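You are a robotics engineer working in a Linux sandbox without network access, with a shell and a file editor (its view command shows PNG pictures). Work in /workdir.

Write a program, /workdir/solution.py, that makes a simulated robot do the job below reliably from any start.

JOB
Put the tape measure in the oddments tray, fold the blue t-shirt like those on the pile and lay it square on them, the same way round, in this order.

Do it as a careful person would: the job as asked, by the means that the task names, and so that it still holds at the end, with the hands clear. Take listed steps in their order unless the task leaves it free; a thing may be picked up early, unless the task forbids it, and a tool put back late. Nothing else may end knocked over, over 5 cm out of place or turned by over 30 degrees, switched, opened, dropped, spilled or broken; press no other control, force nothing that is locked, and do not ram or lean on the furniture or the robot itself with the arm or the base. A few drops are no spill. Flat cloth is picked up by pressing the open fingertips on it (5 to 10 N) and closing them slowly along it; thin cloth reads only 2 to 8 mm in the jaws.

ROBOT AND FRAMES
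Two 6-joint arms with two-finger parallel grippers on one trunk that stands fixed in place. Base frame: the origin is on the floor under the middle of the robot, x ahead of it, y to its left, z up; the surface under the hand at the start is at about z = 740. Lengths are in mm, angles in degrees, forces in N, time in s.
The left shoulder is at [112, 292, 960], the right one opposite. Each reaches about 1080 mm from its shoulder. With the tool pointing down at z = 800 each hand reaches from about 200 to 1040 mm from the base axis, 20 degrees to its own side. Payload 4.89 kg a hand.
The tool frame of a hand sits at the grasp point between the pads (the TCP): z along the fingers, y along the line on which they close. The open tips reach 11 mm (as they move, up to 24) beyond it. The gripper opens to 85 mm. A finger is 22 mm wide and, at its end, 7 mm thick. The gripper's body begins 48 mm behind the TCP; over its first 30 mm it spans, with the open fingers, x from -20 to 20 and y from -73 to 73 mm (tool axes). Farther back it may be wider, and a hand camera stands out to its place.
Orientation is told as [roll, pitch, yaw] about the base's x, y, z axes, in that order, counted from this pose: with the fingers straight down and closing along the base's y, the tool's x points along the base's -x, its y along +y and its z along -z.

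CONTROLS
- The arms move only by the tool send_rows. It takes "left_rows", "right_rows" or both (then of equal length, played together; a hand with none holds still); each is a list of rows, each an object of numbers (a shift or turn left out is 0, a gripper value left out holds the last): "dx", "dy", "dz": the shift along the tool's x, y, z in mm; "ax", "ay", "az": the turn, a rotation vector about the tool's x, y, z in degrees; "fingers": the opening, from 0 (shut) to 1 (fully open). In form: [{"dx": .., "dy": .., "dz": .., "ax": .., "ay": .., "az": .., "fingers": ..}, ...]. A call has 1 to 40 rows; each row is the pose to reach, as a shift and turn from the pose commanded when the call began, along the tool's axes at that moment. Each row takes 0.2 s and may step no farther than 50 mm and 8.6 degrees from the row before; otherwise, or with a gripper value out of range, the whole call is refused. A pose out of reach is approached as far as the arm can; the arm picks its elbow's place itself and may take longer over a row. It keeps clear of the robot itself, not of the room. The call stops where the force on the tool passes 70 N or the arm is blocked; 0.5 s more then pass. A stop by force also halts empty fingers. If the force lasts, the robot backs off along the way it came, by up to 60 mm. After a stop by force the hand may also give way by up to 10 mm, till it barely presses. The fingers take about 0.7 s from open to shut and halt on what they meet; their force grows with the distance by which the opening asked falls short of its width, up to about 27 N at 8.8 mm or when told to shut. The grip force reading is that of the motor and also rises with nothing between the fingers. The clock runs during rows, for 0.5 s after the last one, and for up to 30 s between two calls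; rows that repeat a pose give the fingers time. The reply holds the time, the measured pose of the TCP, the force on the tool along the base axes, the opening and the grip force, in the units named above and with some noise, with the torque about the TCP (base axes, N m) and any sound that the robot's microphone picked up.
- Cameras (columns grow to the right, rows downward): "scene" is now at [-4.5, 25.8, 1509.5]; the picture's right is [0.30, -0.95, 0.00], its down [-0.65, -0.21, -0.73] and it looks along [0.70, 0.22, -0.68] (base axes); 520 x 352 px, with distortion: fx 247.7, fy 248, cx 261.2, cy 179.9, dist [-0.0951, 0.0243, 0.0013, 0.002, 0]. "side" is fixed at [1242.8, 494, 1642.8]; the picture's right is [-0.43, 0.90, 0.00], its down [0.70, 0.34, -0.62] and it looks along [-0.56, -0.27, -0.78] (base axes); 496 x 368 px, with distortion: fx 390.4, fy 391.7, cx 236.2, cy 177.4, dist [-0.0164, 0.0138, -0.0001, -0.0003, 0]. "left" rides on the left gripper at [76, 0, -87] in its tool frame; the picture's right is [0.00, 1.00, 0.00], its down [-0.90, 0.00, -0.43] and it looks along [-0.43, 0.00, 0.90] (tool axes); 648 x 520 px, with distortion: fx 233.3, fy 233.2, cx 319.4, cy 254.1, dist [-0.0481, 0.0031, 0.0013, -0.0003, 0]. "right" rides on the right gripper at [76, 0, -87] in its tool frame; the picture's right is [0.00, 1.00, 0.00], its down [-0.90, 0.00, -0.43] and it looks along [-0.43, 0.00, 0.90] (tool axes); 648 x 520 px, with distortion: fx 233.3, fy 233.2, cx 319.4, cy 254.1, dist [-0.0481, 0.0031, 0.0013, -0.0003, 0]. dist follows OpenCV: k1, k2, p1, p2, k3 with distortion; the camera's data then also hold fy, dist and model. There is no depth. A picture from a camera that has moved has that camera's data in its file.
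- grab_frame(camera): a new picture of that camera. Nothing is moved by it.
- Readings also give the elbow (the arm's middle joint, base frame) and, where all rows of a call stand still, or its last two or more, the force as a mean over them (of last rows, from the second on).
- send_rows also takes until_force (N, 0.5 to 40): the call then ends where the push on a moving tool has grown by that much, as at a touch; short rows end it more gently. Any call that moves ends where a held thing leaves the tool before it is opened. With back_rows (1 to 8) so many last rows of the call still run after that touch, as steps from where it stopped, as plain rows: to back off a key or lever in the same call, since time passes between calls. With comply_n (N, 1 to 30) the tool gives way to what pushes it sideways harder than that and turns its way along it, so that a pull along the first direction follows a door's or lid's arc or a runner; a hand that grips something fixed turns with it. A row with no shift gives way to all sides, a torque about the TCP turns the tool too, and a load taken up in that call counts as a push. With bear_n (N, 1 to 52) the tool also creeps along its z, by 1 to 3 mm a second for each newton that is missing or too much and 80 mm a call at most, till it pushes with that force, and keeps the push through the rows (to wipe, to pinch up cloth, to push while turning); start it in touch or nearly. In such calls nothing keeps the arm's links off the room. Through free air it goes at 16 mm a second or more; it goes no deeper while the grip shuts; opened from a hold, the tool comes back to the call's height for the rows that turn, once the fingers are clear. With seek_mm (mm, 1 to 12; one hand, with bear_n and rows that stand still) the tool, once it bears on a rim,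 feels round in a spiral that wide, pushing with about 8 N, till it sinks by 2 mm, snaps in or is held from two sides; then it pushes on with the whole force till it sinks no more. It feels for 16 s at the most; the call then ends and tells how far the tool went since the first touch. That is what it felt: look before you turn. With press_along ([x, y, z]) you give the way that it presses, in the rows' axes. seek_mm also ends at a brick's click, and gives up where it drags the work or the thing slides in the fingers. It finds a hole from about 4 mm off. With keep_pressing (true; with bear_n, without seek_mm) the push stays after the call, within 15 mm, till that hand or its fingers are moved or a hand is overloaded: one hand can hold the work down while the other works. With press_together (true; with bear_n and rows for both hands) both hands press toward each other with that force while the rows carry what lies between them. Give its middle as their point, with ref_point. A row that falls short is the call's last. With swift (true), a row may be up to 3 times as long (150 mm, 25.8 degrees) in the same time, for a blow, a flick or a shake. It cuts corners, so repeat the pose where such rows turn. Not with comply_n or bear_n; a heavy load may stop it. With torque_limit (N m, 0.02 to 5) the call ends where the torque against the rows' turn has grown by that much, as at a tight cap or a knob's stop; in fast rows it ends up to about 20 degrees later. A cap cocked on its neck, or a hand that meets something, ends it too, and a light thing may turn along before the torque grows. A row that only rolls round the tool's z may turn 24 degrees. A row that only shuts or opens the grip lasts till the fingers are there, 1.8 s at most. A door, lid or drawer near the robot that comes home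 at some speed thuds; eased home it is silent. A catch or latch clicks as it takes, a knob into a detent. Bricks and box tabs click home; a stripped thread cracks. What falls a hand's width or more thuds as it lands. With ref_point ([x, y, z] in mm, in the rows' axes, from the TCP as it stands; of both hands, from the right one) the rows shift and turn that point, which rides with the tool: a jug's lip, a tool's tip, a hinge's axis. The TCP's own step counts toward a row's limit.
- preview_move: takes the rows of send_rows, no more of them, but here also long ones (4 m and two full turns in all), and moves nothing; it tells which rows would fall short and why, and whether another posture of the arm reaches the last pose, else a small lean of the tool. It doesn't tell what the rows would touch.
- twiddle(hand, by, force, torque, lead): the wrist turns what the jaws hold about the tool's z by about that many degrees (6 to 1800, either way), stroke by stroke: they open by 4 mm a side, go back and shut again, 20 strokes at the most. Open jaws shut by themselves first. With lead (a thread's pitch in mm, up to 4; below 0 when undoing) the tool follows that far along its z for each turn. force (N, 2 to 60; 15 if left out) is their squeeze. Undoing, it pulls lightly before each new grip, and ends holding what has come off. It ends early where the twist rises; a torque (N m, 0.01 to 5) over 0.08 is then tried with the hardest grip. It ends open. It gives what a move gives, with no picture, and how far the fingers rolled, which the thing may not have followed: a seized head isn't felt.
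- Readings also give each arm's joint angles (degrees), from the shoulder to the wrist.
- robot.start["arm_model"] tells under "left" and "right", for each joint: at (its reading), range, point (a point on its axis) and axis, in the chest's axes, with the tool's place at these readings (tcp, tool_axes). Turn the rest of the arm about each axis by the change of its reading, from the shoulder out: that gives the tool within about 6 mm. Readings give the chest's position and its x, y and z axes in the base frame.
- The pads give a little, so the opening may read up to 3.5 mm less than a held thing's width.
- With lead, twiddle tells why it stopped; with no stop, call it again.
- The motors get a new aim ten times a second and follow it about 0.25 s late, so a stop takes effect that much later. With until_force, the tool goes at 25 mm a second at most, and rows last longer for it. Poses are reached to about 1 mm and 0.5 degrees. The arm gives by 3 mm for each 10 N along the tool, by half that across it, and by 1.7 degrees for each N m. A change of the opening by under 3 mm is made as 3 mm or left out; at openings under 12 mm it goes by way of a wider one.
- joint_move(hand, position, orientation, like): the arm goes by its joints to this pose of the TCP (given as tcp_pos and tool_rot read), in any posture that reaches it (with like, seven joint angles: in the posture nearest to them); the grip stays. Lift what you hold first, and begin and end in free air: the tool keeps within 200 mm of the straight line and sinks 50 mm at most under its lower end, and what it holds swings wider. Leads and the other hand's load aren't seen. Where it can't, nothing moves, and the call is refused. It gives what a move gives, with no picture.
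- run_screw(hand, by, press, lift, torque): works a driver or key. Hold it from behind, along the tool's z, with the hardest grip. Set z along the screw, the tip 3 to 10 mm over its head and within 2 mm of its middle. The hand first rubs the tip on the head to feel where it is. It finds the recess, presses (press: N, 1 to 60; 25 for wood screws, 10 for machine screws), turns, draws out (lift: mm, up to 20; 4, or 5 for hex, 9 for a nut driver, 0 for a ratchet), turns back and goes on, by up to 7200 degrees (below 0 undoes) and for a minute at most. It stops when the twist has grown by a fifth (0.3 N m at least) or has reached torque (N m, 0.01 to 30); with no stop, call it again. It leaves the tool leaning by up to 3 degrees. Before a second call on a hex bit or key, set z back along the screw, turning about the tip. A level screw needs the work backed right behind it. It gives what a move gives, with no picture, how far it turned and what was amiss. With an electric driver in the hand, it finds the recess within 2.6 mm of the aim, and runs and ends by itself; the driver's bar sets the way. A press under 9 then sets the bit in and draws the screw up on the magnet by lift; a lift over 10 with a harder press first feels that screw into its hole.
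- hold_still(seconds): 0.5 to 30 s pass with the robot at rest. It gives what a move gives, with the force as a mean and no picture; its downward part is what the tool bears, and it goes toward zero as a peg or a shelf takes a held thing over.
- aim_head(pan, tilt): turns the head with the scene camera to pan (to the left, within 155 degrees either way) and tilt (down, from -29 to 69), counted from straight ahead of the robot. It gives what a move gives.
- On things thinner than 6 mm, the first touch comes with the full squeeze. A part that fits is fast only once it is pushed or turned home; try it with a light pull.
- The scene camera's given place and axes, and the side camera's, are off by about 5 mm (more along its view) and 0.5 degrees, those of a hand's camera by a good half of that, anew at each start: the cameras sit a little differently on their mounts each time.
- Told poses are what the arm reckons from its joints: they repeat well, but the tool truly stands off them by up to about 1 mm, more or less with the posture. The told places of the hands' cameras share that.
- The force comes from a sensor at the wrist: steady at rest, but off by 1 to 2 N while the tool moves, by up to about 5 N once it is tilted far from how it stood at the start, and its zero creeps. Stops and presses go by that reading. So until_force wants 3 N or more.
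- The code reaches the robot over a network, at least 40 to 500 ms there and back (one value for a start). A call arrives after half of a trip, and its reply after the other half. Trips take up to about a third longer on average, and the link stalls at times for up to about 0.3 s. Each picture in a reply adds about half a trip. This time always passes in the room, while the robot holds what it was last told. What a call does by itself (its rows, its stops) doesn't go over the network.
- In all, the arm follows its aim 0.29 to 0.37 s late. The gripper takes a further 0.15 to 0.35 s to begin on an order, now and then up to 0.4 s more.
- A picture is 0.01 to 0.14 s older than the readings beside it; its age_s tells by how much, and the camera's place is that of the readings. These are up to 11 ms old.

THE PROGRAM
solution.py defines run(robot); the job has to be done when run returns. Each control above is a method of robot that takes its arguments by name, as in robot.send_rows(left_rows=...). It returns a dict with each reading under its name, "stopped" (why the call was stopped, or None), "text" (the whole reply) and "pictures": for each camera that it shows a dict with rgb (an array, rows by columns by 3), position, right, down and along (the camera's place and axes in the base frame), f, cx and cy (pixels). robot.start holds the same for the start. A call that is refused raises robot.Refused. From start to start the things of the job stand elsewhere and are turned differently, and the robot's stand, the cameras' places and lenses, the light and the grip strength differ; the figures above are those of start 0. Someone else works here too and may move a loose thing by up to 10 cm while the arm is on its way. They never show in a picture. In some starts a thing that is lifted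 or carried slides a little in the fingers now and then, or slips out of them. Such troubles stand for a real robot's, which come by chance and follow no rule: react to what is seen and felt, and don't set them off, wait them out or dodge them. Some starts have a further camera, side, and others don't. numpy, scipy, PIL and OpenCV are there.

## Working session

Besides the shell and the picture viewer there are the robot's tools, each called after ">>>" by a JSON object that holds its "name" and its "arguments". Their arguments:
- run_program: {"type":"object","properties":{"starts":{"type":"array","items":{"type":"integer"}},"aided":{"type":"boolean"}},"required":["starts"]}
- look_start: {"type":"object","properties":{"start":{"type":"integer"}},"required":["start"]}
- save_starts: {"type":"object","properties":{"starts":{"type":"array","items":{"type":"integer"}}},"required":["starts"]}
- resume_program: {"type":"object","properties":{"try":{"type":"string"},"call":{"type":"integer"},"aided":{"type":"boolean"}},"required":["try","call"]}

Start 0 reads:
t: 0.0
left_tcp_pos: [537.8, 469.2, 999.5]
left_tool_rot: [0.0, 0.0, 0.0]
left_force: [0.0, 0.0, 0.0]
left_ft_torque: [0.0, 0.0, 0.0]
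left_finger_gap: 85.3
left_grasp_force: 0.0
left_joint angles: [-22.1, -0.5, 0.0, 112.0, 111.5, 90.0, -22.0]
left_elbow: [58.8, 411.9, 1385.0]
right_tcp_pos: [640.8, -88.0, 998.6]
right_tool_rot: [0.0, 0.0, 0.0]
right_force: [0.0, 0.0, 0.0]
right_ft_torque: [0.0, 0.0, 0.0]
right_finger_gap: 85.3
right_grasp_force: 0.1
right_joint angles: [18.2, 24.7, 0.0, 80.9, 105.6, 90.0, 18.2]
right_elbow: [226.8, -358.1, 1346.2]
chest position: [-0.1, -0.1, 960.1]
chest axes: [[1.0, -0.0002, 0.0], [0.0002, 1.0, 0.0], [0.0, 0.0, 1.0]]
head pan, tilt: [17.6, 43.0]
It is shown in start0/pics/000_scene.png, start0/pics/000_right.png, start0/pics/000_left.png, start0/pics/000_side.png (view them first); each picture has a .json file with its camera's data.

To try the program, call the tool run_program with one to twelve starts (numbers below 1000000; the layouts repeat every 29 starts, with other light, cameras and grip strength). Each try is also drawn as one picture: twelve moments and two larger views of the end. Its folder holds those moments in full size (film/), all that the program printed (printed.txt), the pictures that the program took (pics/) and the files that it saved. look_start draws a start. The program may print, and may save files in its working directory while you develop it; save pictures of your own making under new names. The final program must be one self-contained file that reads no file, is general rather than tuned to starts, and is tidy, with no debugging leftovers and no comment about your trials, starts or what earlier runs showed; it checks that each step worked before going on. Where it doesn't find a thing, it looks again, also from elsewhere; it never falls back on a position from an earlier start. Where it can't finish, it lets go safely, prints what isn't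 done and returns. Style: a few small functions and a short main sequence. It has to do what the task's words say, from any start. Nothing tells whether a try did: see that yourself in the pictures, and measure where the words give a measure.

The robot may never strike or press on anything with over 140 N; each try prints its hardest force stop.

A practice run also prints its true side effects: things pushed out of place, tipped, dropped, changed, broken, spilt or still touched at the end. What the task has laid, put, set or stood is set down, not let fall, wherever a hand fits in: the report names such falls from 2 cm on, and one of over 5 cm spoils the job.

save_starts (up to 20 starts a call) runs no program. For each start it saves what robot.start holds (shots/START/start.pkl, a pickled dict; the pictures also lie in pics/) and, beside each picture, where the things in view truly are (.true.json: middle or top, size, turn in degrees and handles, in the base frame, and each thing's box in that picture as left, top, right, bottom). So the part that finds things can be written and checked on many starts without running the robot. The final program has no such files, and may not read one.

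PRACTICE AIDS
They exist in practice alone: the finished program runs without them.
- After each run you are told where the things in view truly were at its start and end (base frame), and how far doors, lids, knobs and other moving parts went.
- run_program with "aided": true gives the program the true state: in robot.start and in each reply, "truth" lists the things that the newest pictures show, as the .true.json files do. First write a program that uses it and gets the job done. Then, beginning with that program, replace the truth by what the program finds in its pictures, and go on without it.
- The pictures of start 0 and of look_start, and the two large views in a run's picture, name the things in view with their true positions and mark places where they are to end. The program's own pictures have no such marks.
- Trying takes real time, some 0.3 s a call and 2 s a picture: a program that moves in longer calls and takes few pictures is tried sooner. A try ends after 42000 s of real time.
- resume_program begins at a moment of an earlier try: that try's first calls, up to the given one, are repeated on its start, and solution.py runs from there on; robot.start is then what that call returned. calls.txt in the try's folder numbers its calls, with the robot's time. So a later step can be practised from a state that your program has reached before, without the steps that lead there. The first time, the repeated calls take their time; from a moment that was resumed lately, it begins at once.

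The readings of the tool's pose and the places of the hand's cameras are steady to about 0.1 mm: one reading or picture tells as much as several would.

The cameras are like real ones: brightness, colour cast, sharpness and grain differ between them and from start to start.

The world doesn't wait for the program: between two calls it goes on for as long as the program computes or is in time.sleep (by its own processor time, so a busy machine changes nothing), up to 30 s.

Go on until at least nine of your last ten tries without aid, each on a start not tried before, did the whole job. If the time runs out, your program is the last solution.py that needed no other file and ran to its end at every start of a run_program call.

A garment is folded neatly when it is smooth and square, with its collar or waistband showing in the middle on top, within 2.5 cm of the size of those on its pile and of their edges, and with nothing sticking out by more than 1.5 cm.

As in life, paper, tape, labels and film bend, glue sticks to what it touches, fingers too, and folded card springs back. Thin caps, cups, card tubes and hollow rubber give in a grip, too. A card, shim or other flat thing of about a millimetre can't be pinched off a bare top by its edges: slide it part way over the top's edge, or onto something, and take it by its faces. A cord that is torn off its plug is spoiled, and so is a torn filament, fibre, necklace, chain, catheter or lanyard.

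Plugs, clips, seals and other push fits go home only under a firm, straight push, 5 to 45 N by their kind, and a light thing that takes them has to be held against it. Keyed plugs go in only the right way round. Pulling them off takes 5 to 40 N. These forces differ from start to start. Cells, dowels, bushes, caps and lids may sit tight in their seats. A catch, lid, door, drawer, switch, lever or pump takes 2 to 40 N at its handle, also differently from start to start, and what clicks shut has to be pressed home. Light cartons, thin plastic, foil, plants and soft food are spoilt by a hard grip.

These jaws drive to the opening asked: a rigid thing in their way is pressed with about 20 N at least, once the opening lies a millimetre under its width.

```bash
cd /workdir; ls -laR . | head -50; cat start0/pics/*.json; nproc; free -g; python3 -c "import cv2, scipy, numpy; print(cv2.__version__, scipy.__version__, numpy.__version__)"
```

```text
.:
total 16
drwxr-xr-x  4 agent agent 4096 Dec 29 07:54 .
drwxr-xr-x 22 root  root  4096 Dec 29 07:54 ..
drwxr-xr-x  2 agent agent 4096 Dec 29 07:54 pics
drwxr-xr-x  3 agent agent 4096 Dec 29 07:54 start0

./pics:
total 8
drwxr-xr-x 2 agent agent 4096 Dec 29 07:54 .
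drwxr-xr-x 4 agent agent 4096 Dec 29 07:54 ..

./start0:
total 12
drwxr-xr-x 3 agent agent 4096 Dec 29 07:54 .
drwxr-xr-x 4 agent agent 4096 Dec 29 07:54 ..
drwxr-xr-x 2 agent agent 4096 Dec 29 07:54 pics

./start0/pics:
total 1368
drwxr-xr-x 2 agent agent   4096 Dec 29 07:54 .
drwxr-xr-x 3 agent agent   4096 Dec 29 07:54 ..
-rw-r--r-- 1 agent agent    272 Jan  1  1970 000_left.json
-rw-r--r-- 1 agent agent 436926 Jan  1  1970 000_left.png
-rw-r--r-- 1 agent agent    269 Jan  1  1970 000_right.json
-rw-r--r-- 1 agent agent 396238 Jan  1  1970 000_right.png
-rw-r--r-- 1 agent agent    271 Jan  1  1970 000_scene.json
-rw-r--r-- 1 agent agent 290110 Jan  1  1970 000_scene.png
-rw-r--r-- 1 agent agent    277 Jan  1  1970 000_side.json
-rw-r--r-- 1 agent agent 247493 Jan  1  1970 000_side.png
{"position": [461.1, 469.5, 1085.6], "right": [-0.0001, 1.0, -0.0003], "down": [0.903, 0.0002, 0.4297], "along": [0.4297, -0.0002, -0.903], "f": 233.3, "cx": 319.4, "cy": 254.1, "fy": 233.2, "dist": [-0.0481, 0.0031, 0.0013, -0.0003, 0], "model": "radial", "age_s": 0.043}{"position": [564.5, -87.8, 1085.2], "right": [-0.0001, 1.0, 0.0001], "down": [0.9029, 0.0, 0.4299], "along": [0.4299, 0.0002, -0.9029], "f": 233.3, "cx": 319.4, "cy": 254.1, "fy": 233.2, "dist": [-0.0481, 0.0031, 0.0013, -0.0003, 0], "model": "radial", "age_s": 0.033}{"position": [-4.5, 25.8, 1509.5], "right": [0.3019, -0.9533, 0.0], "down": [-0.6499, -0.2058, -0.7317], "along": [0.6975, 0.2209, -0.6817], "f": 247.7, "cx": 261.2, "cy": 179.9, "fy": 248.0, "dist": [-0.0951, 0.0243, 0.0013, 0.002, 0], "model": "radial", "age_s": 0.026}{"position": [1242.8, 494.0, 1642.8], "right": [-0.4311, 0.9023, 0.0], "down": [0.7049, 0.3368, -0.6242], "along": [-0.5632, -0.2691, -0.7813], "f": 390.4, "cx": 236.2, "cy": 177.4, "fy": 391.7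, "dist": [-0.0164, 0.0138, -0.0001, -0.0003, 0], "model": "radial", "age_s": 0.082}2
               total        used        free      shared  buff/cache   available
Mem:               3           0           3           0           0           3
Swap:              0           0           0
4.12.0 1.16.1 2.3.5
```

View /workdir/start0/pics/000_scene.png

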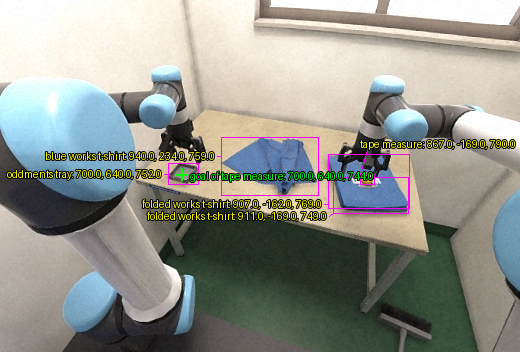

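View /workdir/start0/pics/000_right.png

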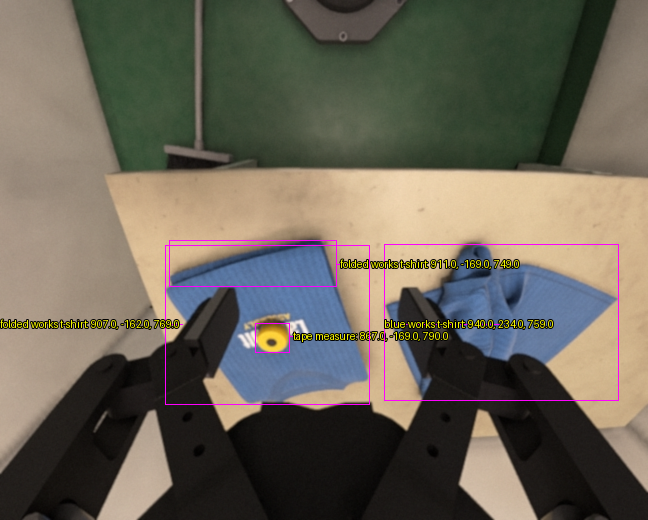

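View /workdir/start0/pics/000_left.png

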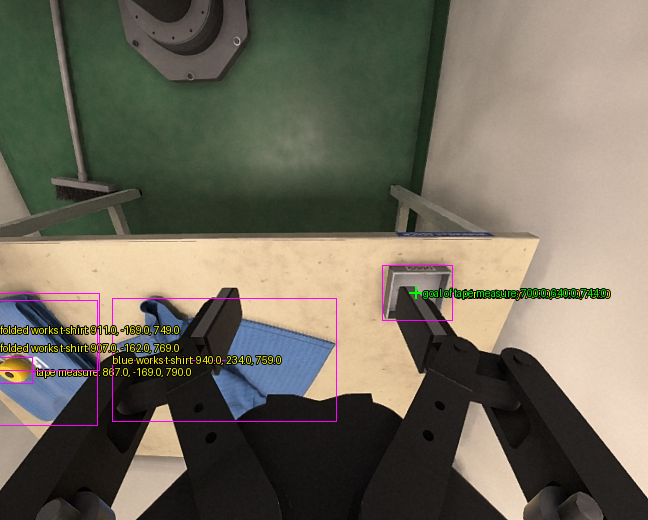

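View /workdir/start0/pics/000_side.png

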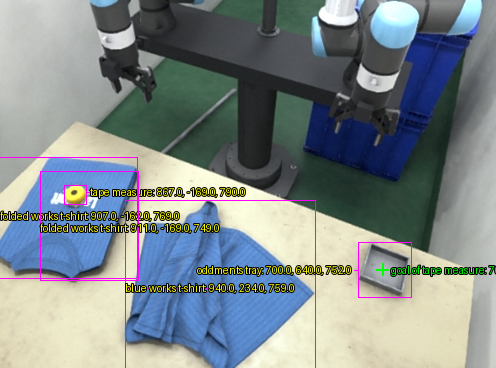

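>>> {"name": "save_starts", "arguments": {"starts": [0,1,2,3,4,5,6,7,8,9,10,11,12,13,14,15,16,17,18,19]}}

```text
shots/0: start.pkl, pics/000_scene.true.json, pics/000_right.true.json, pics/000_left.true.json, pics/000_side.true.json
shots/1: start.pkl, pics/000_scene.true.json, pics/000_right.true.json, pics/000_left.true.json, pics/000_side.true.json
shots/2: start.pkl, pics/000_scene.true.json, pics/000_right.true.json, pics/000_left.true.json, pics/000_side.true.json
shots/3: start.pkl, pics/000_scene.true.json, pics/000_right.true.json, pics/000_left.true.json, pics/000_side.true.json
shots/4: start.pkl, pics/000_scene.true.json, pics/000_right.true.json, pics/000_left.true.json, pics/000_side.true.json
shots/5: start.pkl, pics/000_scene.true.json, pics/000_right.true.json, pics/000_left.true.json, pics/000_side.true.json
shots/6: start.pkl, pics/000_scene.true.json, pics/000_right.true.json, pics/000_left.true.json, pics/000_side.true.json
shots/7: start.pkl, pics/000_scene.true.json, pics/000_right.true.json, pics/000_left.true.json, pics/000_side.true.json
shots/8: start.pkl, pics/000_scene.true.json, pics/000_right.true.json, pics/000_left.true.json, pics/000_side.true.json
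shots/9: start.pkl, pics/000_scene.true.json, pics/000_right.true.json, pics/000_left.true.json, pics/000_side.true.json
shots/10: start.pkl, pics/000_scene.true.json, pics/000_right.true.json, pics/000_left.true.json, pics/000_side.true.json
shots/11: start.pkl, pics/000_scene.true.json, pics/000_right.true.json, pics/000_left.true.json, pics/000_side.true.json
shots/12: start.pkl, pics/000_scene.true.json, pics/000_right.true.json, pics/000_left.true.json, pics/000_side.true.json
shots/13: start.pkl, pics/000_scene.true.json, pics/000_right.true.json, pics/000_left.true.json, pics/000_side.true.json
shots/14: start.pkl, pics/000_scene.true.json, pics/000_right.true.json, pics/000_left.true.json, pics/000_side.true.json
shots/15: start.pkl, pics/000_scene.true.json, pics/000_right.true.json, pics/000_left.true.json, pics/000_side.true.json
shots/16: start.pkl, pics/000_scene.true.json, pics/000_right.true.json, pics/000_left.true.json, pics/000_side.true.json
shots/17: start.pkl, pics/000_scene.true.json, pics/000_right.true.json, pics/000_left.true.json, pics/000_side.true.json
shots/18: start.pkl, pics/000_scene.true.json, pics/000_right.true.json, pics/000_left.true.json, pics/000_side.true.json
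shots/19: start.pkl, pics/000_scene.true.json, pics/000_right.true.json, pics/000_left.true.json, pics/000_side.true.json
```

```bash
cd /workdir; ls shots shots/0 shots/0/pics; for f in shots/0/pics/*.true.json; do echo $f; cat $f; echo; done; python3 -c "
import pickle
d=pickle.load(open('shots/0/start.pkl','rb'))
for k,v in d.items():
    if k!='pictures': print(k, ':', v)
for k,v in d['pictures'].items(): print(k, {a:(b if a!='rgb' else b.shape) for a,b in v.items()})
"
```

```text
shots:
0
1
10
11
12
13
14
15
16
17
18
19
2
3
4
5
6
7
8
9

shots/0:
pics
start.pkl

shots/0/pics:
000_left.json
000_left.png
000_left.true.json
000_right.json
000_right.png
000_right.true.json
000_scene.json
000_scene.png
000_scene.true.json
000_side.json
000_side.png
000_side.true.json
shots/0/pics/000_left.true.json
{"time_s": 0.0, "things": [{"name": "tape measure", "centre": [867.0, -169.0, 790.0], "size": [54.0, 54.0, 22.0], "yaw": -124.0, "tilt": 0, "foot_top_z": [779.0, 801.0], "box": [-4, 357, 32, 383]}, {"name": "oddments tray", "top": [700.0, 640.0, 744.0], "size": [88.0, 88.0], "yaw": -90.0}, {"name": "blue works t-shirt", "centre": [940.0, 234.0, 759.0], "corners": [[1083.0, 390.0, 744.0], [830.0, 503.0, 742.0], [713.0, 151.0, 762.0], [952.0, 81.0, 741.0]], "top_z": 804.0, "own_corners": [[830.0, 503.0, 742.0], [837.0, 32.0, 742.0], [1053.0, 230.0, 775.0], [1056.0, 219.0, 769.0]], "lies_open": 0.34, "neck": [709.0, 161.0, 757.0], "box": [112, 298, 336, 421]}, {"name": "oddments tray", "centre": [700.0, 640.0, 752.0], "size": [100.0, 100.0, 25.0], "yaw": -90.0, "tilt": 0, "foot_top_z": [740.0, 765.0], "box": [382, 265, 452, 320]}, {"name": "folded works t-shirt", "centre": [907.0, -162.0, 769.0], "size": [286.0, 372.0, 20.0], "yaw": -72.0, "tilt": 0, "foot_top_z": [760.0, 779.0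], "box": [-29, 300, 97, 425]}, {"name": "folded works t-shirt", "centre": [911.0, -169.0, 749.0], "size": [286.0, 372.0, 20.0], "yaw": -75.0, "tilt": 0, "foot_top_z": [736.0, 762.0], "box": [-29, 293, 99, 370]}]}
shots/0/pics/000_right.true.json
{"time_s": 0.0, "things": [{"name": "tape measure", "centre": [867.0, -169.0, 790.0], "size": [54.0, 54.0, 22.0], "yaw": -124.0, "tilt": 0, "foot_top_z": [779.0, 801.0], "box": [255, 323, 289, 352]}, {"name": "oddments tray", "top": [700.0, 640.0, 744.0], "size": [88.0, 88.0], "yaw": -90.0}, {"name": "blue works t-shirt", "centre": [940.0, 234.0, 759.0], "corners": [[1083.0, 390.0, 744.0], [830.0, 503.0, 742.0], [713.0, 151.0, 762.0], [952.0, 81.0, 741.0]], "top_z": 804.0, "own_corners": [[830.0, 503.0, 742.0], [837.0, 32.0, 742.0], [1053.0, 230.0, 775.0], [1056.0, 219.0, 769.0]], "lies_open": 0.34, "neck": [709.0, 161.0, 757.0], "box": [384, 244, 618, 400]}, {"name": "oddments tray", "centre": [700.0, 640.0, 752.0], "size": [100.0, 100.0, 25.0], "yaw": -90.0, "tilt": 0, "foot_top_z": [740.0, 765.0]}, {"name": "folded works t-shirt", "centre": [907.0, -162.0, 769.0], "size": [286.0, 372.0, 20.0], "yaw": -72.0, "tilt": 0, "foot_top_z": [760.0, 779.0], "box": [165, 245, 369, 404]}, {"name": "folded works t-shirt", "centre": [911.0, -169.0, 749.0], "size": [286.0, 372.0, 20.0], "yaw": -75.0, "tilt": 0, "foot_top_z": [736.0, 762.0], "box": [169, 240, 336, 286]}]}
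shots/0/pics/000_scene.true.json
{"time_s": 0.0, "things": [{"name": "tape measure", "centre": [867.0, -169.0, 790.0], "size": [54.0, 54.0, 22.0], "yaw": -124.0, "tilt": 0, "foot_top_z": [779.0, 801.0], "box": [360, 174, 374, 184]}, {"name": "oddments tray", "top": [700.0, 640.0, 744.0], "size": [88.0, 88.0], "yaw": -90.0}, {"name": "blue works t-shirt", "centre": [940.0, 234.0, 759.0], "corners": [[1083.0, 390.0, 744.0], [830.0, 503.0, 742.0], [713.0, 151.0, 762.0], [952.0, 81.0, 741.0]], "top_z": 804.0, "own_corners": [[830.0, 503.0, 742.0], [837.0, 32.0, 742.0], [1053.0, 230.0, 775.0], [1056.0, 219.0, 769.0]], "lies_open": 0.34, "neck": [709.0, 161.0, 757.0], "box": [221, 137, 318, 195]}, {"name": "oddments tray", "centre": [700.0, 640.0, 752.0], "size": [100.0, 100.0, 25.0], "yaw": -90.0, "tilt": 0, "foot_top_z": [740.0, 765.0], "box": [168, 163, 198, 184]}, {"name": "folded works t-shirt", "centre": [907.0, -162.0, 769.0], "size": [286.0, 372.0, 20.0], "yaw": -72.0, "tilt": 0, "foot_top_z": [760.0, 779.0], "box": [328, 154, 409, 208]}, {"name": "folded works t-shirt", "centre": [911.0, -169.0, 749.0], "size": [286.0, 372.0, 20.0], "yaw": -75.0, "tilt": 0, "foot_top_z": [736.0, 762.0], "box": [333, 177, 408, 213]}]}
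shots/0/pics/000_side.true.json
{"time_s": 0.0, "things": [{"name": "tape measure", "centre": [867.0, -169.0, 790.0], "size": [54.0, 54.0, 22.0], "yaw": -124.0, "tilt": 0, "foot_top_z": [779.0, 801.0], "box": [64, 185, 86, 204]}, {"name": "oddments tray", "top": [700.0, 640.0, 744.0], "size": [88.0, 88.0], "yaw": -90.0}, {"name": "blue works t-shirt", "centre": [940.0, 234.0, 759.0], "corners": [[1083.0, 390.0, 744.0], [830.0, 503.0, 742.0], [713.0, 151.0, 762.0], [952.0, 81.0, 741.0]], "top_z": 804.0, "own_corners": [[830.0, 503.0, 742.0], [837.0, 32.0, 742.0], [1053.0, 230.0, 775.0], [1056.0, 219.0, 769.0]], "lies_open": 0.34, "neck": [709.0, 161.0, 757.0], "box": [125, 200, 315, 373]}, {"name": "oddments tray", "centre": [700.0, 640.0, 752.0], "size": [100.0, 100.0, 25.0], "yaw": -90.0, "tilt": 0, "foot_top_z": [740.0, 765.0], "box": [358, 242, 411, 297]}, {"name": "folded works t-shirt", "centre": [907.0, -162.0, 769.0], "size": [286.0, 372.0, 20.0], "yaw": -72.0, "tilt": 0, "foot_top_z": [760.0, 779.0], "box": [-5, 157, 137, 278]}, {"name": "folded works t-shirt", "centre": [911.0, -169.0, 749.0], "size": [286.0, 372.0, 20.0], "yaw": -75.0, "tilt": 0, "foot_top_z": [736.0, 762.0], "box": [40, 171, 138, 280]}]}
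stopped : None
text : t: 0.0
left_tcp_pos: [537.8, 469.2, 999.5]
left_tool_rot: [0.0, 0.0, 0.0]
left_force: [0.0, 0.0, 0.0]
left_ft_torque: [0.0, 0.0, 0.0]
left_finger_gap: 85.3
left_grasp_force: 0.0
left_joint angles: [-22.1, -0.5, 0.0, 112.0, 111.5, 90.0, -22.0]
left_elbow: [58.8, 411.9, 1385.0]
right_tcp_pos: [640.8, -88.0, 998.6]
right_tool_rot: [0.0, 0.0, 0.0]
right_force: [0.0, 0.0, 0.0]
right_ft_torque: [0.0, 0.0, 0.0]
right_finger_gap: 85.3
right_grasp_force: 0.1
right_joint angles: [18.2, 24.7, 0.0, 80.9, 105.6, 90.0, 18.2]
right_elbow: [226.8, -358.1, 1346.2]
chest position: [-0.1, -0.1, 960.1]
chest axes: [[1.0, -0.0002, 0.0], [0.0002, 1.0, 0.0], [0.0, 0.0, 1.0]]
head pan, tilt: [17.6, 43.0]
t : 0.0
left_tcp_pos : [537.8, 469.2, 999.5]
left_tool_rot : [0.0, 0.0, 0.0]
left_force : [0.0, 0.0, 0.0]
left_ft_torque : [0.0, 0.0, 0.0]
left_finger_gap : 85.3
left_grasp_force : 0.0
left_joint angles : [-22.1, -0.5, 0.0, 112.0, 111.5, 90.0, -22.0]
left_elbow : [58.8, 411.9, 1385.0]
right_tcp_pos : [640.8, -88.0, 998.6]
right_tool_rot : [0.0, 0.0, 0.0]
right_force : [0.0, 0.0, 0.0]
right_ft_torque : [0.0, 0.0, 0.0]
right_finger_gap : 85.3
right_grasp_force : 0.1
right_joint angles : [18.2, 24.7, 0.0, 80.9, 105.6, 90.0, 18.2]
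right_elbow : [226.8, -358.1, 1346.2]
chest position : [-0.1, -0.1, 960.1]
chest axes : [[1.0, -0.0002, 0.0], [0.0002, 1.0, 0.0], [0.0, 0.0, 1.0]]
head pan, tilt : [17.6, 43.0]
arm_model : {'left': {'at': [-22.08, -0.48, 0.0, 111.97, 111.5, 90.0, -22.04], 'range': [[-170.0, 170.0], [-95.0, 112.0], [0.0, 0.0], [2.0, 164.0], [-66.0, 273.0], [-170.0, 170.0], [-175.0, 175.0]], 'point': [[60.0, 420.0, 0.0], [111.9, 292.1, 0.0], [111.9, 292.1, 0.0], [59.4, 412.2, 425.0], [397.4, 549.3, 281.3], [445.1, 431.6, 281.3], [537.8, 469.2, 181.4]], 'axis': [[0.0, 0.0, -1.0], [-0.3759, 0.9267, 0.0], [0.0, 0.0, 0.0], [-0.3759, 0.9267, 0.0], [0.3759, -0.9267, 0.0], [0.9267, 0.3759, 0.0001], [-0.0001, 0.0, 1.0]], 'slides': [False, False, False, False, False, False, False], 'tcp': [537.8, 469.2, 39.3], 'tool_axes': [[-1.0, -0.0006, -0.0001], [-0.0006, 1.0, 0.0], [0.0001, 0.0, -1.0]]}, 'right': {'at': [18.2, 24.73, 0.0, 80.86, 105.6, 89.98, 18.16], 'range': [[-170.0, 170.0], [-95.0, 112.0], [0.0, 0.0], [2.0, 164.0], [-66.0, 273.0], [-170.0, 170.0], [-175.0, 175.0]], 'point': [[60.0, -420.0, 0.0], [16.9, -288.9, 0.0], [16.9, -288.9, 0.0], [226.7, -357.8, 386.0], [585.4, -239.9, 280.7], [545.7, -119.3, 280.7], [640.7, -88.0, 180.7]], 'axis': [[0.0, 0.0, 1.0], [-0.3123, 0.95, 0.0], [0.0, 0.0, 0.0], [-0.3123, 0.95, 0.0], [0.3123, -0.95, 0.0], [-0.95, -0.3123, -0.0001], [0.0, 0.0003, -1.0]], 'slides': [False, False, False, False, False, False, False], 'tcp': [640.7, -88.0, 38.7], 'tool_axes': [[-1.0, -0.0007, 0.0], [-0.0007, 1.0, 0.0003], [0.0, 0.0003, -1.0]]}}
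scene {'position': array([  -4.5,   25.8, 1509.5]), 'right': array([ 0.3019, -0.9533,  0.    ]), 'down': array([-0.6499, -0.2058, -0.7317]), 'along': array([ 0.6975,  0.2209, -0.6817]), 'f': 247.7, 'cx': 261.2, 'cy': 179.9, 'fy': 248.0, 'dist': array([-0.0951,  0.0243,  0.0013,  0.002 ,  0.    ]), 'model': 'radial', 'age_s': 0.026, 'rgb': (352, 520, 3)}
right {'position': array([ 564.5,  -87.8, 1085.2]), 'right': array([-1.e-04,  1.e+00,  1.e-04]), 'down': array([0.9029, 0.    , 0.4299]), 'along': array([ 4.299e-01,  2.000e-04, -9.029e-01]), 'f': 233.3, 'cx': 319.4, 'cy': 254.1, 'fy': 233.2, 'dist': array([-0.0481,  0.0031,  0.0013, -0.0003,  0.    ]), 'model': 'radial', 'age_s': 0.033, 'rgb': (520, 648, 3)}
left {'position': array([ 461.1,  469.5, 1085.6]), 'right': array([-1.e-04,  1.e+00, -3.e-04]), 'down': array([9.030e-01, 2.000e-04, 4.297e-01]), 'along': array([ 4.297e-01, -2.000e-04, -9.030e-01]), 'f': 233.3, 'cx': 319.4, 'cy': 254.1, 'fy': 233.2, 'dist': array([-0.0481,  0.0031,  0.0013, -0.0003,  0.    ]), 'model': 'radial', 'age_s': 0.043, 'rgb': (520, 648, 3)}
side {'position': array([1242.8,  494. , 1642.8]), 'right': array([-0.4311,  0.9023,  0.    ]), 'down': array([ 0.7049,  0.3368, -0.6242]), 'along': array([-0.5632, -0.2691, -0.7813]), 'f': 390.4, 'cx': 236.2, 'cy': 177.4, 'fy': 391.7, 'dist': array([-0.0164,  0.0138, -0.0001, -0.0003,  0.    ]), 'model': 'radial', 'age_s': 0.082, 'rgb': (368, 496, 3)}
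```

>>> {"name": "save_starts", "arguments": {"starts": [20,21,22,23,24,25,26,27,28,29,30,31]}}

```text
shots/20: start.pkl, pics/000_scene.true.json, pics/000_right.true.json, pics/000_left.true.json, pics/000_side.true.json
shots/21: start.pkl, pics/000_scene.true.json, pics/000_right.true.json, pics/000_left.true.json, pics/000_side.true.json
shots/22: start.pkl, pics/000_scene.true.json, pics/000_right.true.json, pics/000_left.true.json, pics/000_side.true.json
shots/23: start.pkl, pics/000_scene.true.json, pics/000_right.true.json, pics/000_left.true.json, pics/000_side.true.json
shots/24: start.pkl, pics/000_scene.true.json, pics/000_right.true.json, pics/000_left.true.json, pics/000_side.true.json
shots/25: start.pkl, pics/000_scene.true.json, pics/000_right.true.json, pics/000_left.true.json, pics/000_side.true.json
shots/26: start.pkl, pics/000_scene.true.json, pics/000_right.true.json, pics/000_left.true.json, pics/000_side.true.json
shots/27: start.pkl, pics/000_scene.true.json, pics/000_right.true.json, pics/000_left.true.json, pics/000_side.true.json
shots/28: start.pkl, pics/000_scene.true.json, pics/000_right.true.json, pics/000_left.true.json, pics/000_side.true.json
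shots/29: start.pkl, pics/000_scene.true.json, pics/000_right.true.json, pics/000_left.true.json, pics/000_side.true.json
shots/30: start.pkl, pics/000_scene.true.json, pics/000_right.true.json, pics/000_left.true.json, pics/000_side.true.json
shots/31: start.pkl, pics/000_scene.true.json, pics/000_right.true.json, pics/000_left.true.json, pics/000_side.true.json
```

```bash
cd /workdir; mkdir -p v; cat > sheet.py <<'E'
import pickle, json, sys, numpy as np, cv2
def sheet(ims, cols, name, scale=1):
    h=max(i.shape[0] for i in ims); w=max(i.shape[1] for i in ims)
    rows=(len(ims)+cols-1)//cols
    out=np.zeros((rows*h,cols*w,3),np.uint8)
    for k,i in enumerate(ims):
        r,c=divmod(k,cols); out[r*h:r*h+i.shape[0],c*w:c*w+i.shape[1]]=i
    if scale!=1: out=cv2.resize(out,None,fx=scale,fy=scale,interpolation=cv2.INTER_AREA)
    cv2.imwrite(name,out[...,::-1])
if __name__=='__main__':
    import glob
    for s in range(32):
        d=pickle.load(open(f'shots/{s}/start.pkl','rb'))
        T={}
        for f in glob.glob(f'shots/{s}/pics/*.true.json'):
            for t in json.load(open(f))['things']:
                T[(t['name'],tuple(t.get('centre',t.get('top'))))]=t
        print(s, d['left_tcp_pos'], d['right_tcp_pos'], d['head pan, tilt'], {k:v['rgb'].shape[:2]+(v['f'],) for k,v in d['pictures'].items()})
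        for k,t in T.items():
            if 'top' in t: continue
            print('    ', {a:b for a,b in t.items() if a not in('box','tilt','corners')})
E
python3 sheet.py | sed "s/\.0\b//g; s/'//g" | cut -c1-260 | head -130
```

```text
0 [537.8, 469.2, 999.5] [640.8, -88, 998.6] [17.6, 43] {scene: (352, 520, 247.7), right: (520, 648, 233.3), left: (520, 648, 233.3), side: (368, 496, 390.4)}
     {name: tape measure, centre: [867, -169, 790], size: [54, 54, 22], yaw: -124, foot_top_z: [779, 801]}
     {name: blue works t-shirt, centre: [940, 234, 759], top_z: 804, own_corners: [[830, 503, 742], [837, 32, 742], [1053, 230, 775], [1056, 219, 769]], lies_open: 0.34, neck: [709, 161, 757]}
     {name: oddments tray, centre: [700, 640, 752], size: [100, 100, 25], yaw: -90, foot_top_z: [740, 765]}
     {name: folded works t-shirt, centre: [907, -162, 769], size: [286, 372, 20], yaw: -72, foot_top_z: [760, 779]}
     {name: folded works t-shirt, centre: [911, -169, 749], size: [286, 372, 20], yaw: -75, foot_top_z: [736, 762]}
1 [568.1, 389.5, 1018.8] [449.5, -510, 999.6] [12.9, 43] {scene: (352, 520, 273.4), right: (520, 648, 233.3), left: (520, 648, 233.3), side: (368, 496, 459.3)}
     {name: tape measure, centre: [812, -167, 790], size: [54, 54, 22], yaw: -136, foot_top_z: [779, 801]}
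     {name: blue works t-shirt, centre: [902, 288, 759], top_z: 804, own_corners: [[778, 552, 742], [809, 82, 742], [1015, 291, 775], [1019, 280, 769]], lies_open: 0.34, neck: [675, 203, 757]}
     {name: oddments tray, centre: [700, 640, 752], size: [100, 100, 25], yaw: -90, foot_top_z: [740, 765]}
2 [434.1, 521.3, 1025.9] [559.2, 42.3, 1018.9] [18, 41.2] {scene: (352, 520, 301.2), right: (520, 648, 233.3), left: (520, 648, 233.3), side: (368, 496, 452.2)}
     {name: tape measure, centre: [834, -80, 790], size: [54, 54, 22], yaw: -137, foot_top_z: [779, 801]}
     {name: blue works t-shirt, centre: [928, 385, 759], top_z: 804, own_corners: [[796, 645, 742], [841, 176, 742], [1041, 392, 775], [1045, 381, 769]], lies_open: 0.34, neck: [704, 294, 757]}
     {name: folded works t-shirt, centre: [874, -82, 769], size: [286, 372, 20], yaw: -86, foot_top_z: [760, 779]}
     {name: folded works t-shirt, centre: [879, -86, 749], size: [286, 372, 20], yaw: -89, foot_top_z: [736, 762]}
     {name: oddments tray, centre: [700, 740, 752], size: [100, 100, 25], yaw: -90, foot_top_z: [740, 765]}
3 [440, 414.5, 1067.9] [560.1, -8.8, 1040.9] [18.8, 43.3] {scene: (352, 520, 237.9), right: (520, 648, 233.3), left: (520, 648, 233.3), side: (368, 496, 398.9)}
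     {name: tape measure, centre: [789, -109, 790], size: [54, 54, 22], yaw: -142, foot_top_z: [779, 801]}
     {name: blue works t-shirt, centre: [931, 312, 759], top_z: 805, own_corners: [[768, 554, 742], [870, 94, 742], [1042, 332, 775], [1047, 321, 769]], lies_open: 0.34, neck: [720, 194, 757]}
     {name: folded works t-shirt, centre: [829, -115, 769], size: [286, 372, 20], yaw: -91, foot_top_z: [760, 779]}
     {name: folded works t-shirt, centre: [834, -125, 749], size: [286, 372, 20], yaw: -94, foot_top_z: [736, 762]}
4 [505.4, 441.1, 1024.3] [560.4, -9.4, 1065.9] [15.9, 43] {scene: (352, 520, 228.3), right: (520, 648, 233.3), left: (520, 648, 233.3), side: (368, 496, 376)}
     {name: tape measure, centre: [850, -104, 790], size: [54, 54, 22], yaw: -140, foot_top_z: [779, 801]}
     {name: blue works t-shirt, centre: [863, 350, 759], top_z: 804, own_corners: [[746, 617, 742], [764, 147, 742], [976, 350, 775], [979, 339, 769]], lies_open: 0.34, neck: [634, 272, 757]}
5 [633.5, 495.7, 1035.2] [559.7, -29.1, 1056.4] [18.5, 39.5] {scene: (352, 520, 268.2), right: (520, 648, 233.3), left: (520, 648, 233.3), side: (368, 496, 390.2)}
     {name: tape measure, centre: [778, -149, 790], size: [54, 54, 22], yaw: -141, foot_top_z: [779, 801]}
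     {name: blue works t-shirt, centre: [860, 311, 759], top_z: 804, own_corners: [[744, 579, 742], [761, 108, 742], [973, 310, 775], [976, 299, 769]], lies_open: 0.34, neck: [631, 234, 757]}
     {name: oddments tray, centre: [700, 690, 752], size: [100, 100, 25], yaw: -90, foot_top_z: [740, 765]}
     {name: folded works t-shirt, centre: [818, -153, 769], size: [286, 372, 20], yaw: -90, foot_top_z: [760, 779]}
     {name: folded works t-shirt, centre: [824, -162, 749], size: [286, 372, 20], yaw: -92, foot_top_z: [736, 762]}
6 [438.8, 482.2, 1035.5] [581, -524.8, 986.9] [17.6, 41.2] {scene: (352, 520, 237.5), right: (520, 648, 233.3), left: (520, 648, 233.3), side: (368, 496, 350.9)}
     {name: tape measure, centre: [823, -107, 790], size: [54, 54, 22], yaw: -141, foot_top_z: [779, 801]}
     {name: blue works t-shirt, centre: [953, 327, 759], top_z: 804, own_corners: [[842, 596, 742], [850, 125, 742], [1066, 324, 775], [1069, 313, 769]], lies_open: 0.34, neck: [723, 253, 757]}
7 [543.5, 490.4, 1025.7] [550.5, -106.5, 1096.2] [12.6, 43.5] {scene: (352, 520, 249.3), right: (520, 648, 233.3), left: (520, 648, 233.3), side: (368, 496, 333.4)}
     {name: tape measure, centre: [807, -190, 790], size: [54, 54, 22], yaw: -139, foot_top_z: [779, 801]}
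     {name: blue works t-shirt, centre: [890, 258, 759], top_z: 804, own_corners: [[854, 547, 742], [738, 91, 742], [999, 225, 775], [999, 214, 769]], lies_open: 0.35, neck: [648, 248, 757]}
     {name: oddments tray, centre: [700, 640, 752], size: [100, 100, 25], yaw: -90, foot_top_z: [740, 765]}
     {name: folded works t-shirt, centre: [847, -194, 769], size: [286, 372, 20], yaw: -88, foot_top_z: [760, 779]}
8 [536, 546.3, 1077.1] [559.6, -24.9, 1094.8] [14, 42.6] {scene: (352, 520, 257.8), right: (520, 648, 233.3), left: (520, 648, 233.3), side: (368, 496, 424.7)}
     {name: tape measure, centre: [876, -114, 790], size: [54, 54, 22], yaw: -143, foot_top_z: [779, 801]}
     {name: blue works t-shirt, centre: [902, 278, 759], top_z: 804, own_corners: [[822, 559, 742], [777, 90, 742], [1014, 263, 775], [1016, 252, 769]], lies_open: 0.34, neck: [664, 231, 757]}
     {name: oddments tray, centre: [700, 690, 752], size: [100, 100, 25], yaw: -90, foot_top_z: [740, 765]}
9 [523.3, 453.1, 1056.2] [430, -523.6, 1022.5] [11.4, 42.7] {scene: (352, 520, 294.8), right: (520, 648, 233.3), left: (520, 648, 233.3), side: (368, 496, 397.8)}
     {name: tape measure, centre: [898, -166, 790], size: [54, 54, 22], yaw: -147, foot_top_z: [779, 801]}
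     {name: blue works t-shirt, centre: [946, 218, 759], top_z: 804, own_corners: [[847, 492, 742], [835, 21, 742], [1059, 210, 775], [1062, 199, 769]], lies_open: 0.34, neck: [713, 154, 757]}
     {name: oddments tray, centre: [750, 640, 752], size: [100, 100, 25], yaw: -90, foot_top_z: [740, 765]}
10 [490.5, 450.4, 1043.7] [437.1, -519.7, 1055.1] [14.2, 41.7] {scene: (352, 520, 292.2), right: (520, 648, 233.3), left: (520, 648, 233.3), side: (368, 496, 379.3)}
     {name: tape measure, centre: [875, -163, 790], size: [54, 54, 22], yaw: -144, foot_top_z: [779, 801]}
     {name: blue works t-shirt, centre: [946, 286, 759], top_z: 804, own_corners: [[821, 550, 742], [854, 80, 742], [1059, 289, 775], [1063, 278, 769]], lies_open: 0.34, neck: [719, 201, 757]}
     {name: oddments tray, centre: [750, 640, 752], size: [100, 100, 25], yaw: -90, foot_top_z: [740, 765]}
11 [625.8, 487.3, 1075.7] [560.2, -11, 1083] [16, 42.9] {scene: (352, 520, 249.1), right: (520, 648, 233.3), left: (520, 648, 233.3), side: (368, 496, 408.8)}
     {name: tape measure, centre: [829, -144, 790], size: [54, 54, 22], yaw: -134, foot_top_z: [779, 801]}
     {name: blue works t-shirt, centre: [888, 302, 759], top_z: 804, own_corners: [[864, 593, 742], [730, 141, 742], [995, 265, 775], [995, 254, 769]], lies_open: 0.34, neck: [646, 302, 757]}
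     {name: oddments tray, centre: [700, 690, 752], size: [100, 100, 25], yaw: -90, foot_top_z: [740, 765]}
12 [480.3, 560.4, 1069.2] [560.3, -0.1, 1056] [18.5, 42.5] {scene: (352, 520, 241.3), right: (520, 648, 233.3), left: (520, 648, 233.3), side: (368, 496, 348.8)}
     {name: tape measure, centre: [797, -111, 790], size: [54, 54, 22], yaw: -139, foot_top_z: [779, 801]}
     {name: blue works t-shirt, centre: [892, 383, 759], top_z: 804, own_corners: [[815, 664, 742], [766, 196, 742], [1004, 366, 775], [1006, 355, 769]], lies_open: 0.34, neck: [654, 339, 757]}
     {name: folded works t-shirt, centre: [837, -115, 769], size: [286, 372, 20], yaw: -88, foot_top_z: [760, 779]}
     {name: folded works t-shirt, centre: [844, -122, 749], size: [286, 372, 20], yaw: -91, foot_top_z: [736, 762]}
     {name: oddments tray, centre: [700, 740, 752], size: [100, 100, 25], yaw: -90, foot_top_z: [740, 765]}
13 [471.7, 453.1, 1095.9] [646.7, -121.5, 1023.7] [16, 41.1] {scene: (352, 520, 230), right: (520, 648, 233.3), left: (520, 648, 233.3), side: (368, 496, 426.2)}
     {name: tape measure, centre: [818, -146, 790], size: [54, 54, 22], yaw: -143, foot_top_z: [779, 801]}
     {name: blue works t-shirt, centre: [910, 331, 759], top_z: 804, own_corners: [[827, 610, 742], [787, 141, 742], [1022, 316, 775], [1024, 305, 769]], lies_open: 0.34, neck: [673, 281, 757]}
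     {name: folded works t-shirt, centre: [858, -152, 769], size: [286, 372, 20], yaw: -92, foot_top_z: [760, 779]}
     {name: folded works t-shirt, centre: [863, -163, 749], size: [286, 372, 20], yaw: -95, foot_top_z: [736, 762]}
14 [412.6, 487.9, 1047.4] [453.7, -466, 1005.2] [18.1, 42.1] {scene: (352, 520, 256), right: (520, 648, 233.3), left: (520, 648, 233.3), side: (368, 496, 422.7)}
     {name: tape measure, centre: [832, -35, 790], size: [54, 54, 22], yaw: -148, foot_top_z: [779, 801]}
     {name: blue works t-shirt, centre: [925, 337, 759], top_z: 804, own_corners: [[852, 619, 742], [795, 152, 742], [1036, 318, 775], [1038, 307, 769]], lies_open: 0.34, neck: [686, 296, 757]}
15 [419.4, 460, 1033.8] [559.5, -29, 1069.5] [14.5, 41.8] {scene: (352, 520, 241), right: (520, 648, 233.3), left: (520, 648, 233.3), side: (368, 496, 412.8)}
     {name: tape measure, centre: [807, -100, 790], size: [54, 54, 22], yaw: -141, foot_top_z: [779, 801]}
     {name: blue works t-shirt, centre: [912, 333, 759], top_z: 804, own_corners: [[825, 611, 742], [792, 141, 742], [1024, 320, 775], [1026, 309, 769]], lies_open: 0.34, neck: [676, 280, 757]}
     {name: folded works t-shirt, centre: [846, -106, 769], size: [286, 372, 20], yaw: -90, foot_top_z: [760, 779]}
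     {name: folded works t-shirt, centre: [852, -114, 749], size: [286, 372, 20], yaw: -93, foot_top_z: [736, 762]}
16 [594.8, 541.9, 1089.3] [556.3, -65.9, 1054] [17.7, 29.3] {scene: (352, 520, 222.7), right: (520, 648, 233.3), left: (520, 648, 233.3), side: (368, 496, 356.7)}
     {name: tape measure, centre: [850, -192, 790], size: [54, 54, 22], yaw: -135, foot_top_z: [779, 801]}
     {name: blue works t-shirt, centre: [912, 243, 759], top_z: 804, own_corners: [[821, 519, 742], [795, 49, 742], [1025, 231, 775], [1027, 220, 769]], lies_open: 0.35, neck: [677, 186, 757]}
     {name: oddments tray, centre: [750, 640, 752], size: [100, 100, 25], yaw: -90, foot_top_z: [740, 765]}
17 [596.5, 491.6, 1073] [625.7, -66.9, 990.5] [16.5, 40.9] {scene: (352, 520, 286.5), right: (520, 648, 233.3), left: (520, 648, 233.3), side: (368, 496, 383.8)}
     {name: tape measure, centre: [857, -140, 790], size: [54, 54, 22], yaw: -137, foot_top_z: [779, 801]}
     {name: blue works t-shirt, centre: [966, 293, 759], top_z: 804, own_corners: [[854, 562, 742], [864, 91, 742], [1079, 290, 775], [1082, 279, 769]], lies_open: 0.34, neck: [736, 218, 757]}
     {name: folded works t-shirt, centre: [897, -142, 769], size: [286, 372, 20], yaw: -86, foot_top_z: [760, 779]}
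     {name: folded works t-shirt, centre: [902, -146, 749], size: [286, 372, 20], yaw: -89, foot_top_z: [736, 762]}
     {name: oddments tray, centre: [750, 690, 752], size: [100, 100, 25], yaw: -90, foot_top_z: [740, 765]}
18 [511.4, 448.3, 997.6] [442.5, -510.5, 1009.7] [17.8, 40] {scene: (352, 520, 299.9), right: (520, 648, 233.3), left: (520, 648, 233.3), side: (368, 496, 468.7)}
     {name: tape measure, centre: [792, -153, 790], size: [54, 54, 22], yaw: -150, foot_top_z: [779, 801]}
     {name: blue works t-shirt, centre: [857, 220, 759], top_z: 804, own_corners: [[744, 489, 742], [757, 18, 742], [971, 218, 775], [974, 207, 769]], lies_open: 0.34, neck: [628, 144, 757]}
     {name: oddments tray, centre: [700, 640, 752], size: [100, 100, 25], yaw: -90, foot_top_z: [740, 765]}
19 [512.2, 538.2, 1080.4] [559.8, 22.9, 1035.5] [20.7, 42.5] {scene: (352, 520, 273.3), right: (520, 648, 233.3), left: (520, 648, 233.3), side: (368, 496, 457.1)}
     {name: tape measure, centre: [791, -56, 790], size: [54, 54, 22], yaw: -145, foot_top_z: [779, 801]}
     {name: blue works t-shirt, centre: [957, 347, 759], top_z: 804, own_corners: [[814, 601, 742], [880, 134, 742], [1070, 358, 775], [1074, 347, 769]], lies_open: 0.34, neck: [738, 246, 757]}
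     {name: folded works t-shirt, centre: [830, -63, 769], size: [286, 372, 20], yaw: -93, foot_top_z: [760, 779]}
     {name: folded works t-shirt, centre: [835, -76, 749], size: [286, 372, 20], yaw: -96, foot_top_z: [736, 762]}
     {name: oddments tray, centre: [700, 740, 752], size: [100, 100, 25], yaw: -90, foot_top_z: [740, 765]}
20 [572.1, 367.4, 1027.1] [439.7, -518.4, 1066.6] [14.3, 42.5] {scene: (352, 520, 301.2), right: (520, 648, 233.3), left: (520, 648, 233.3), side: (368, 496, 365.9)}
     {name: tape measure, centre: [882, -158, 790], size: [54, 54, 22], yaw: -129, foot_top_z: [779, 801]}
     {name: blue works t-shirt, centre: [896, 221, 759], top_z: 804, own_corners: [[808, 499, 742], [776, 29, 742], [1008, 209, 775], [1010, 198, 769]], lies_open: 0.34, neck: [660, 167, 757]}
     {name: oddments tray, centre: [750, 640, 752], size: [100, 100, 25], yaw: -90, foot_top_z: [740, 765]}
21 [564.6, 443.7, 1010.3] [560.1, -10.4, 1073] [16, 43.7] {scene: (352, 520, 242.5), right: (520, 648, 233.3), left: (520, 648, 233.3), side: (368, 496, 394.7)}
     {name: tape measure, centre: [845, -134, 790], size: [54, 54, 22], yaw: -144, foot_top_z: [779, 801]}
     {name: blue works t-shirt, centre: [862, 255, 759], top_z: 804, own_corners: [[756, 527, 742], [756, 55, 742], [976, 250, 775], [978, 239, 769]], lies_open: 0.34, neck: [631, 186, 757]}
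     {name: oddments tray, centre: [700, 640, 752], size: [100, 100, 25], yaw: -90, foot_top_z: [740, 765]}
22 [493.6, 384.9, 1085.6] [617.3, -96.2, 1038.4] [9.8, 42] {scene: (352, 520, 237.7), right: (520, 648, 233.3), left: (520, 648, 233.3), side: (368, 496, 346.1)}
     {name: tape measure, centre: [862, -181, 790], size: [54, 54, 22], yaw: -129, foot_top_z: [779, 801]}
     {name: blue works t-shirt, centre: [951, 287, 759], top_z: 804, own_corners: [[836, 555, 742], [851, 84, 742], [1064, 286, 775], [1067, 275, 769]], lies_open: 0.34, neck: [721, 210, 757]}
     {name: folded works t-shirt, centre: [902, -177, 769], size: [286, 372, 20], yaw: -78, foot_top_z: [760, 779]}
     {name: folded works t-shirt, centre: [907, -179, 749], size: [286, 372, 20], yaw: -80, foot_top_z: [736, 762]}
23 [450.2, 437.5, 1026.2] [553.8, -88.1, 1029.5] [15.5, 40.6] {scene: (352, 520, 266.2), right: (520, 648, 233.3), left: (520, 648, 233.3), side: (368, 496, 407.2)}
     {name: tape measure, centre: [761, -100, 790], size: [54, 54, 22], yaw: -141, foot_top_z: [779, 801]}
     {name: blue works t-shirt, centre: [928, 293, 759], top_z: 804, own_corners: [[852, 574, 742], [801, 106, 742], [1040, 276, 775], [1042, 265, 769]], lies_open: 0.34, neck: [690, 249, 757]}
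     {name: folded works t-shirt, centre: [801, -105, 769], size: [286, 372, 20], yaw: -90, foot_top_z: [760, 779]}
     {name: folded works t-shirt, centre: [807, -114, 749], size: [286, 372, 20], yaw: -93, foot_top_z: [736, 762]}
24 [574.5, 489.3, 1000.1] [553.8, -87.4, 1043.1] [16.8, 40.9] {scene: (352, 520, 223.8), right: (520, 648, 233.3), left: (520, 648, 233.3), side: (368, 496, 318.6)}
     {name: tape measure, centre: [873, -100, 790], size: [54, 54, 22], yaw: -143, foot_top_z: [779, 801]}
     {name: blue works t-shirt, centre: [868, 315, 759], top_z: 804, own_corners: [[788, 596, 742], [743, 127, 742], [980, 300, 775], [982, 289, 769]], lies_open: 0.35, neck: [630, 268, 757]}
     {name: oddments tray, centre: [700, 690, 752], size: [100, 100, 25], yaw: -90, foot_top_z: [740, 765]}
25 [484.8, 417.3, 1086.8] [559.2, 33.5, 1037] [20.4, 42.9] {scene: (352, 520, 234.1), right: (520, 648, 233.3), left: (520, 648, 233.3), side: (368, 496, 408.4)}
     {name: tape measure, centre: [775, -91, 790], size: [54, 54, 22], yaw: -140, foot_top_z: [779, 801]}
     {name: blue works t-shirt, centre: [890, 346, 759], top_z: 804, own_corners: [[767, 611, 742], [796, 140, 742], [1003, 348, 775], [1006, 337, 769]], lies_open: 0.34, neck: [662, 263, 757]}
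     {name: folded works t-shirt, centre: [815, -95, 769], size: [286, 372, 20], yaw: -89, foot_top_z: [760, 779]}
     {name: folded works t-shirt, centre: [821, -102, 749], size: [286, 372, 20], yaw: -91, foot_top_z: [736, 762]}
26 [468.3, 372.6, 1045.9] [612.4, -81.3, 990.7] [15.1, 42.4] {scene: (352, 520, 247.5), right: (520, 648, 233.3), left: (520, 648, 233.3), side: (368, 496, 481.2)}
     {name: tape measure, centre: [787, -113, 790], size: [54, 54, 22], yaw: -148, foot_top_z: [779, 801]}
     {name: blue works t-shirt, centre: [924, 285, 759], top_z: 804, own_corners: [[834, 563, 742], [806, 92, 742], [1037, 274, 775], [1039, 263, 769]], lies_open: 0.34, neck: [689, 230, 757]}
     {name: folded works t-shirt, centre: [826, -123, 769], size: [286, 372, 20], yaw: -97, foot_top_z: [760, 779]}
     {name: folded works t-shirt, centre: [830, -136, 749], size: [286, 372, 20], yaw: -99, foot_top_z: [736, 762]}
27 [601.2, 458.7, 1034.3] [428, -525, 1021.2] [15.6, 34.9] {scene: (352, 520, 224.4), right: (520, 648, 233.3), left: (520, 648, 233.3), side: (368, 496, 370.1)}
     {name: tape measure, centre: [912, -169, 790], size: [54, 54, 22], yaw: -123, foot_top_z: [779, 801]}
     {name: blue works t-shirt, centre: [898, 213, 759], top_z: 804, own_corners: [[790, 484, 742], [792, 13, 742], [1011, 209, 775], [1014, 198, 769]], lies_open: 0.34, neck: [666, 143, 757]}
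     {name: oddments tray, centre: [750, 640, 752], size: [100, 100, 25], yaw: -90, foot_top_z: [740, 765]}
28 [573.3, 518.7, 1021.5] [443.4, -496.4, 1010.7] [21.1, 33.5] {scene: (352, 520, 226.8), right: (520, 648, 233.3), left: (520, 648, 233.3), side: (368, 496, 388.1)}
```

```bash
cd /workdir; python3 -c "
from sheet import *
D=[pickle.load(open(f'shots/{s}/start.pkl','rb')) for s in range(32)]
sheet([d['pictures']['side']['rgb'] for d in D[:12]],4,'v/side.png')
sheet([d['pictures']['scene']['rgb'] for d in D[:12]],4,'v/scene.png')
sheet([d['pictures']['right']['rgb'] for d in D[:12]],4,'v/right.png',0.75)
"
```

```text
(no output)
```

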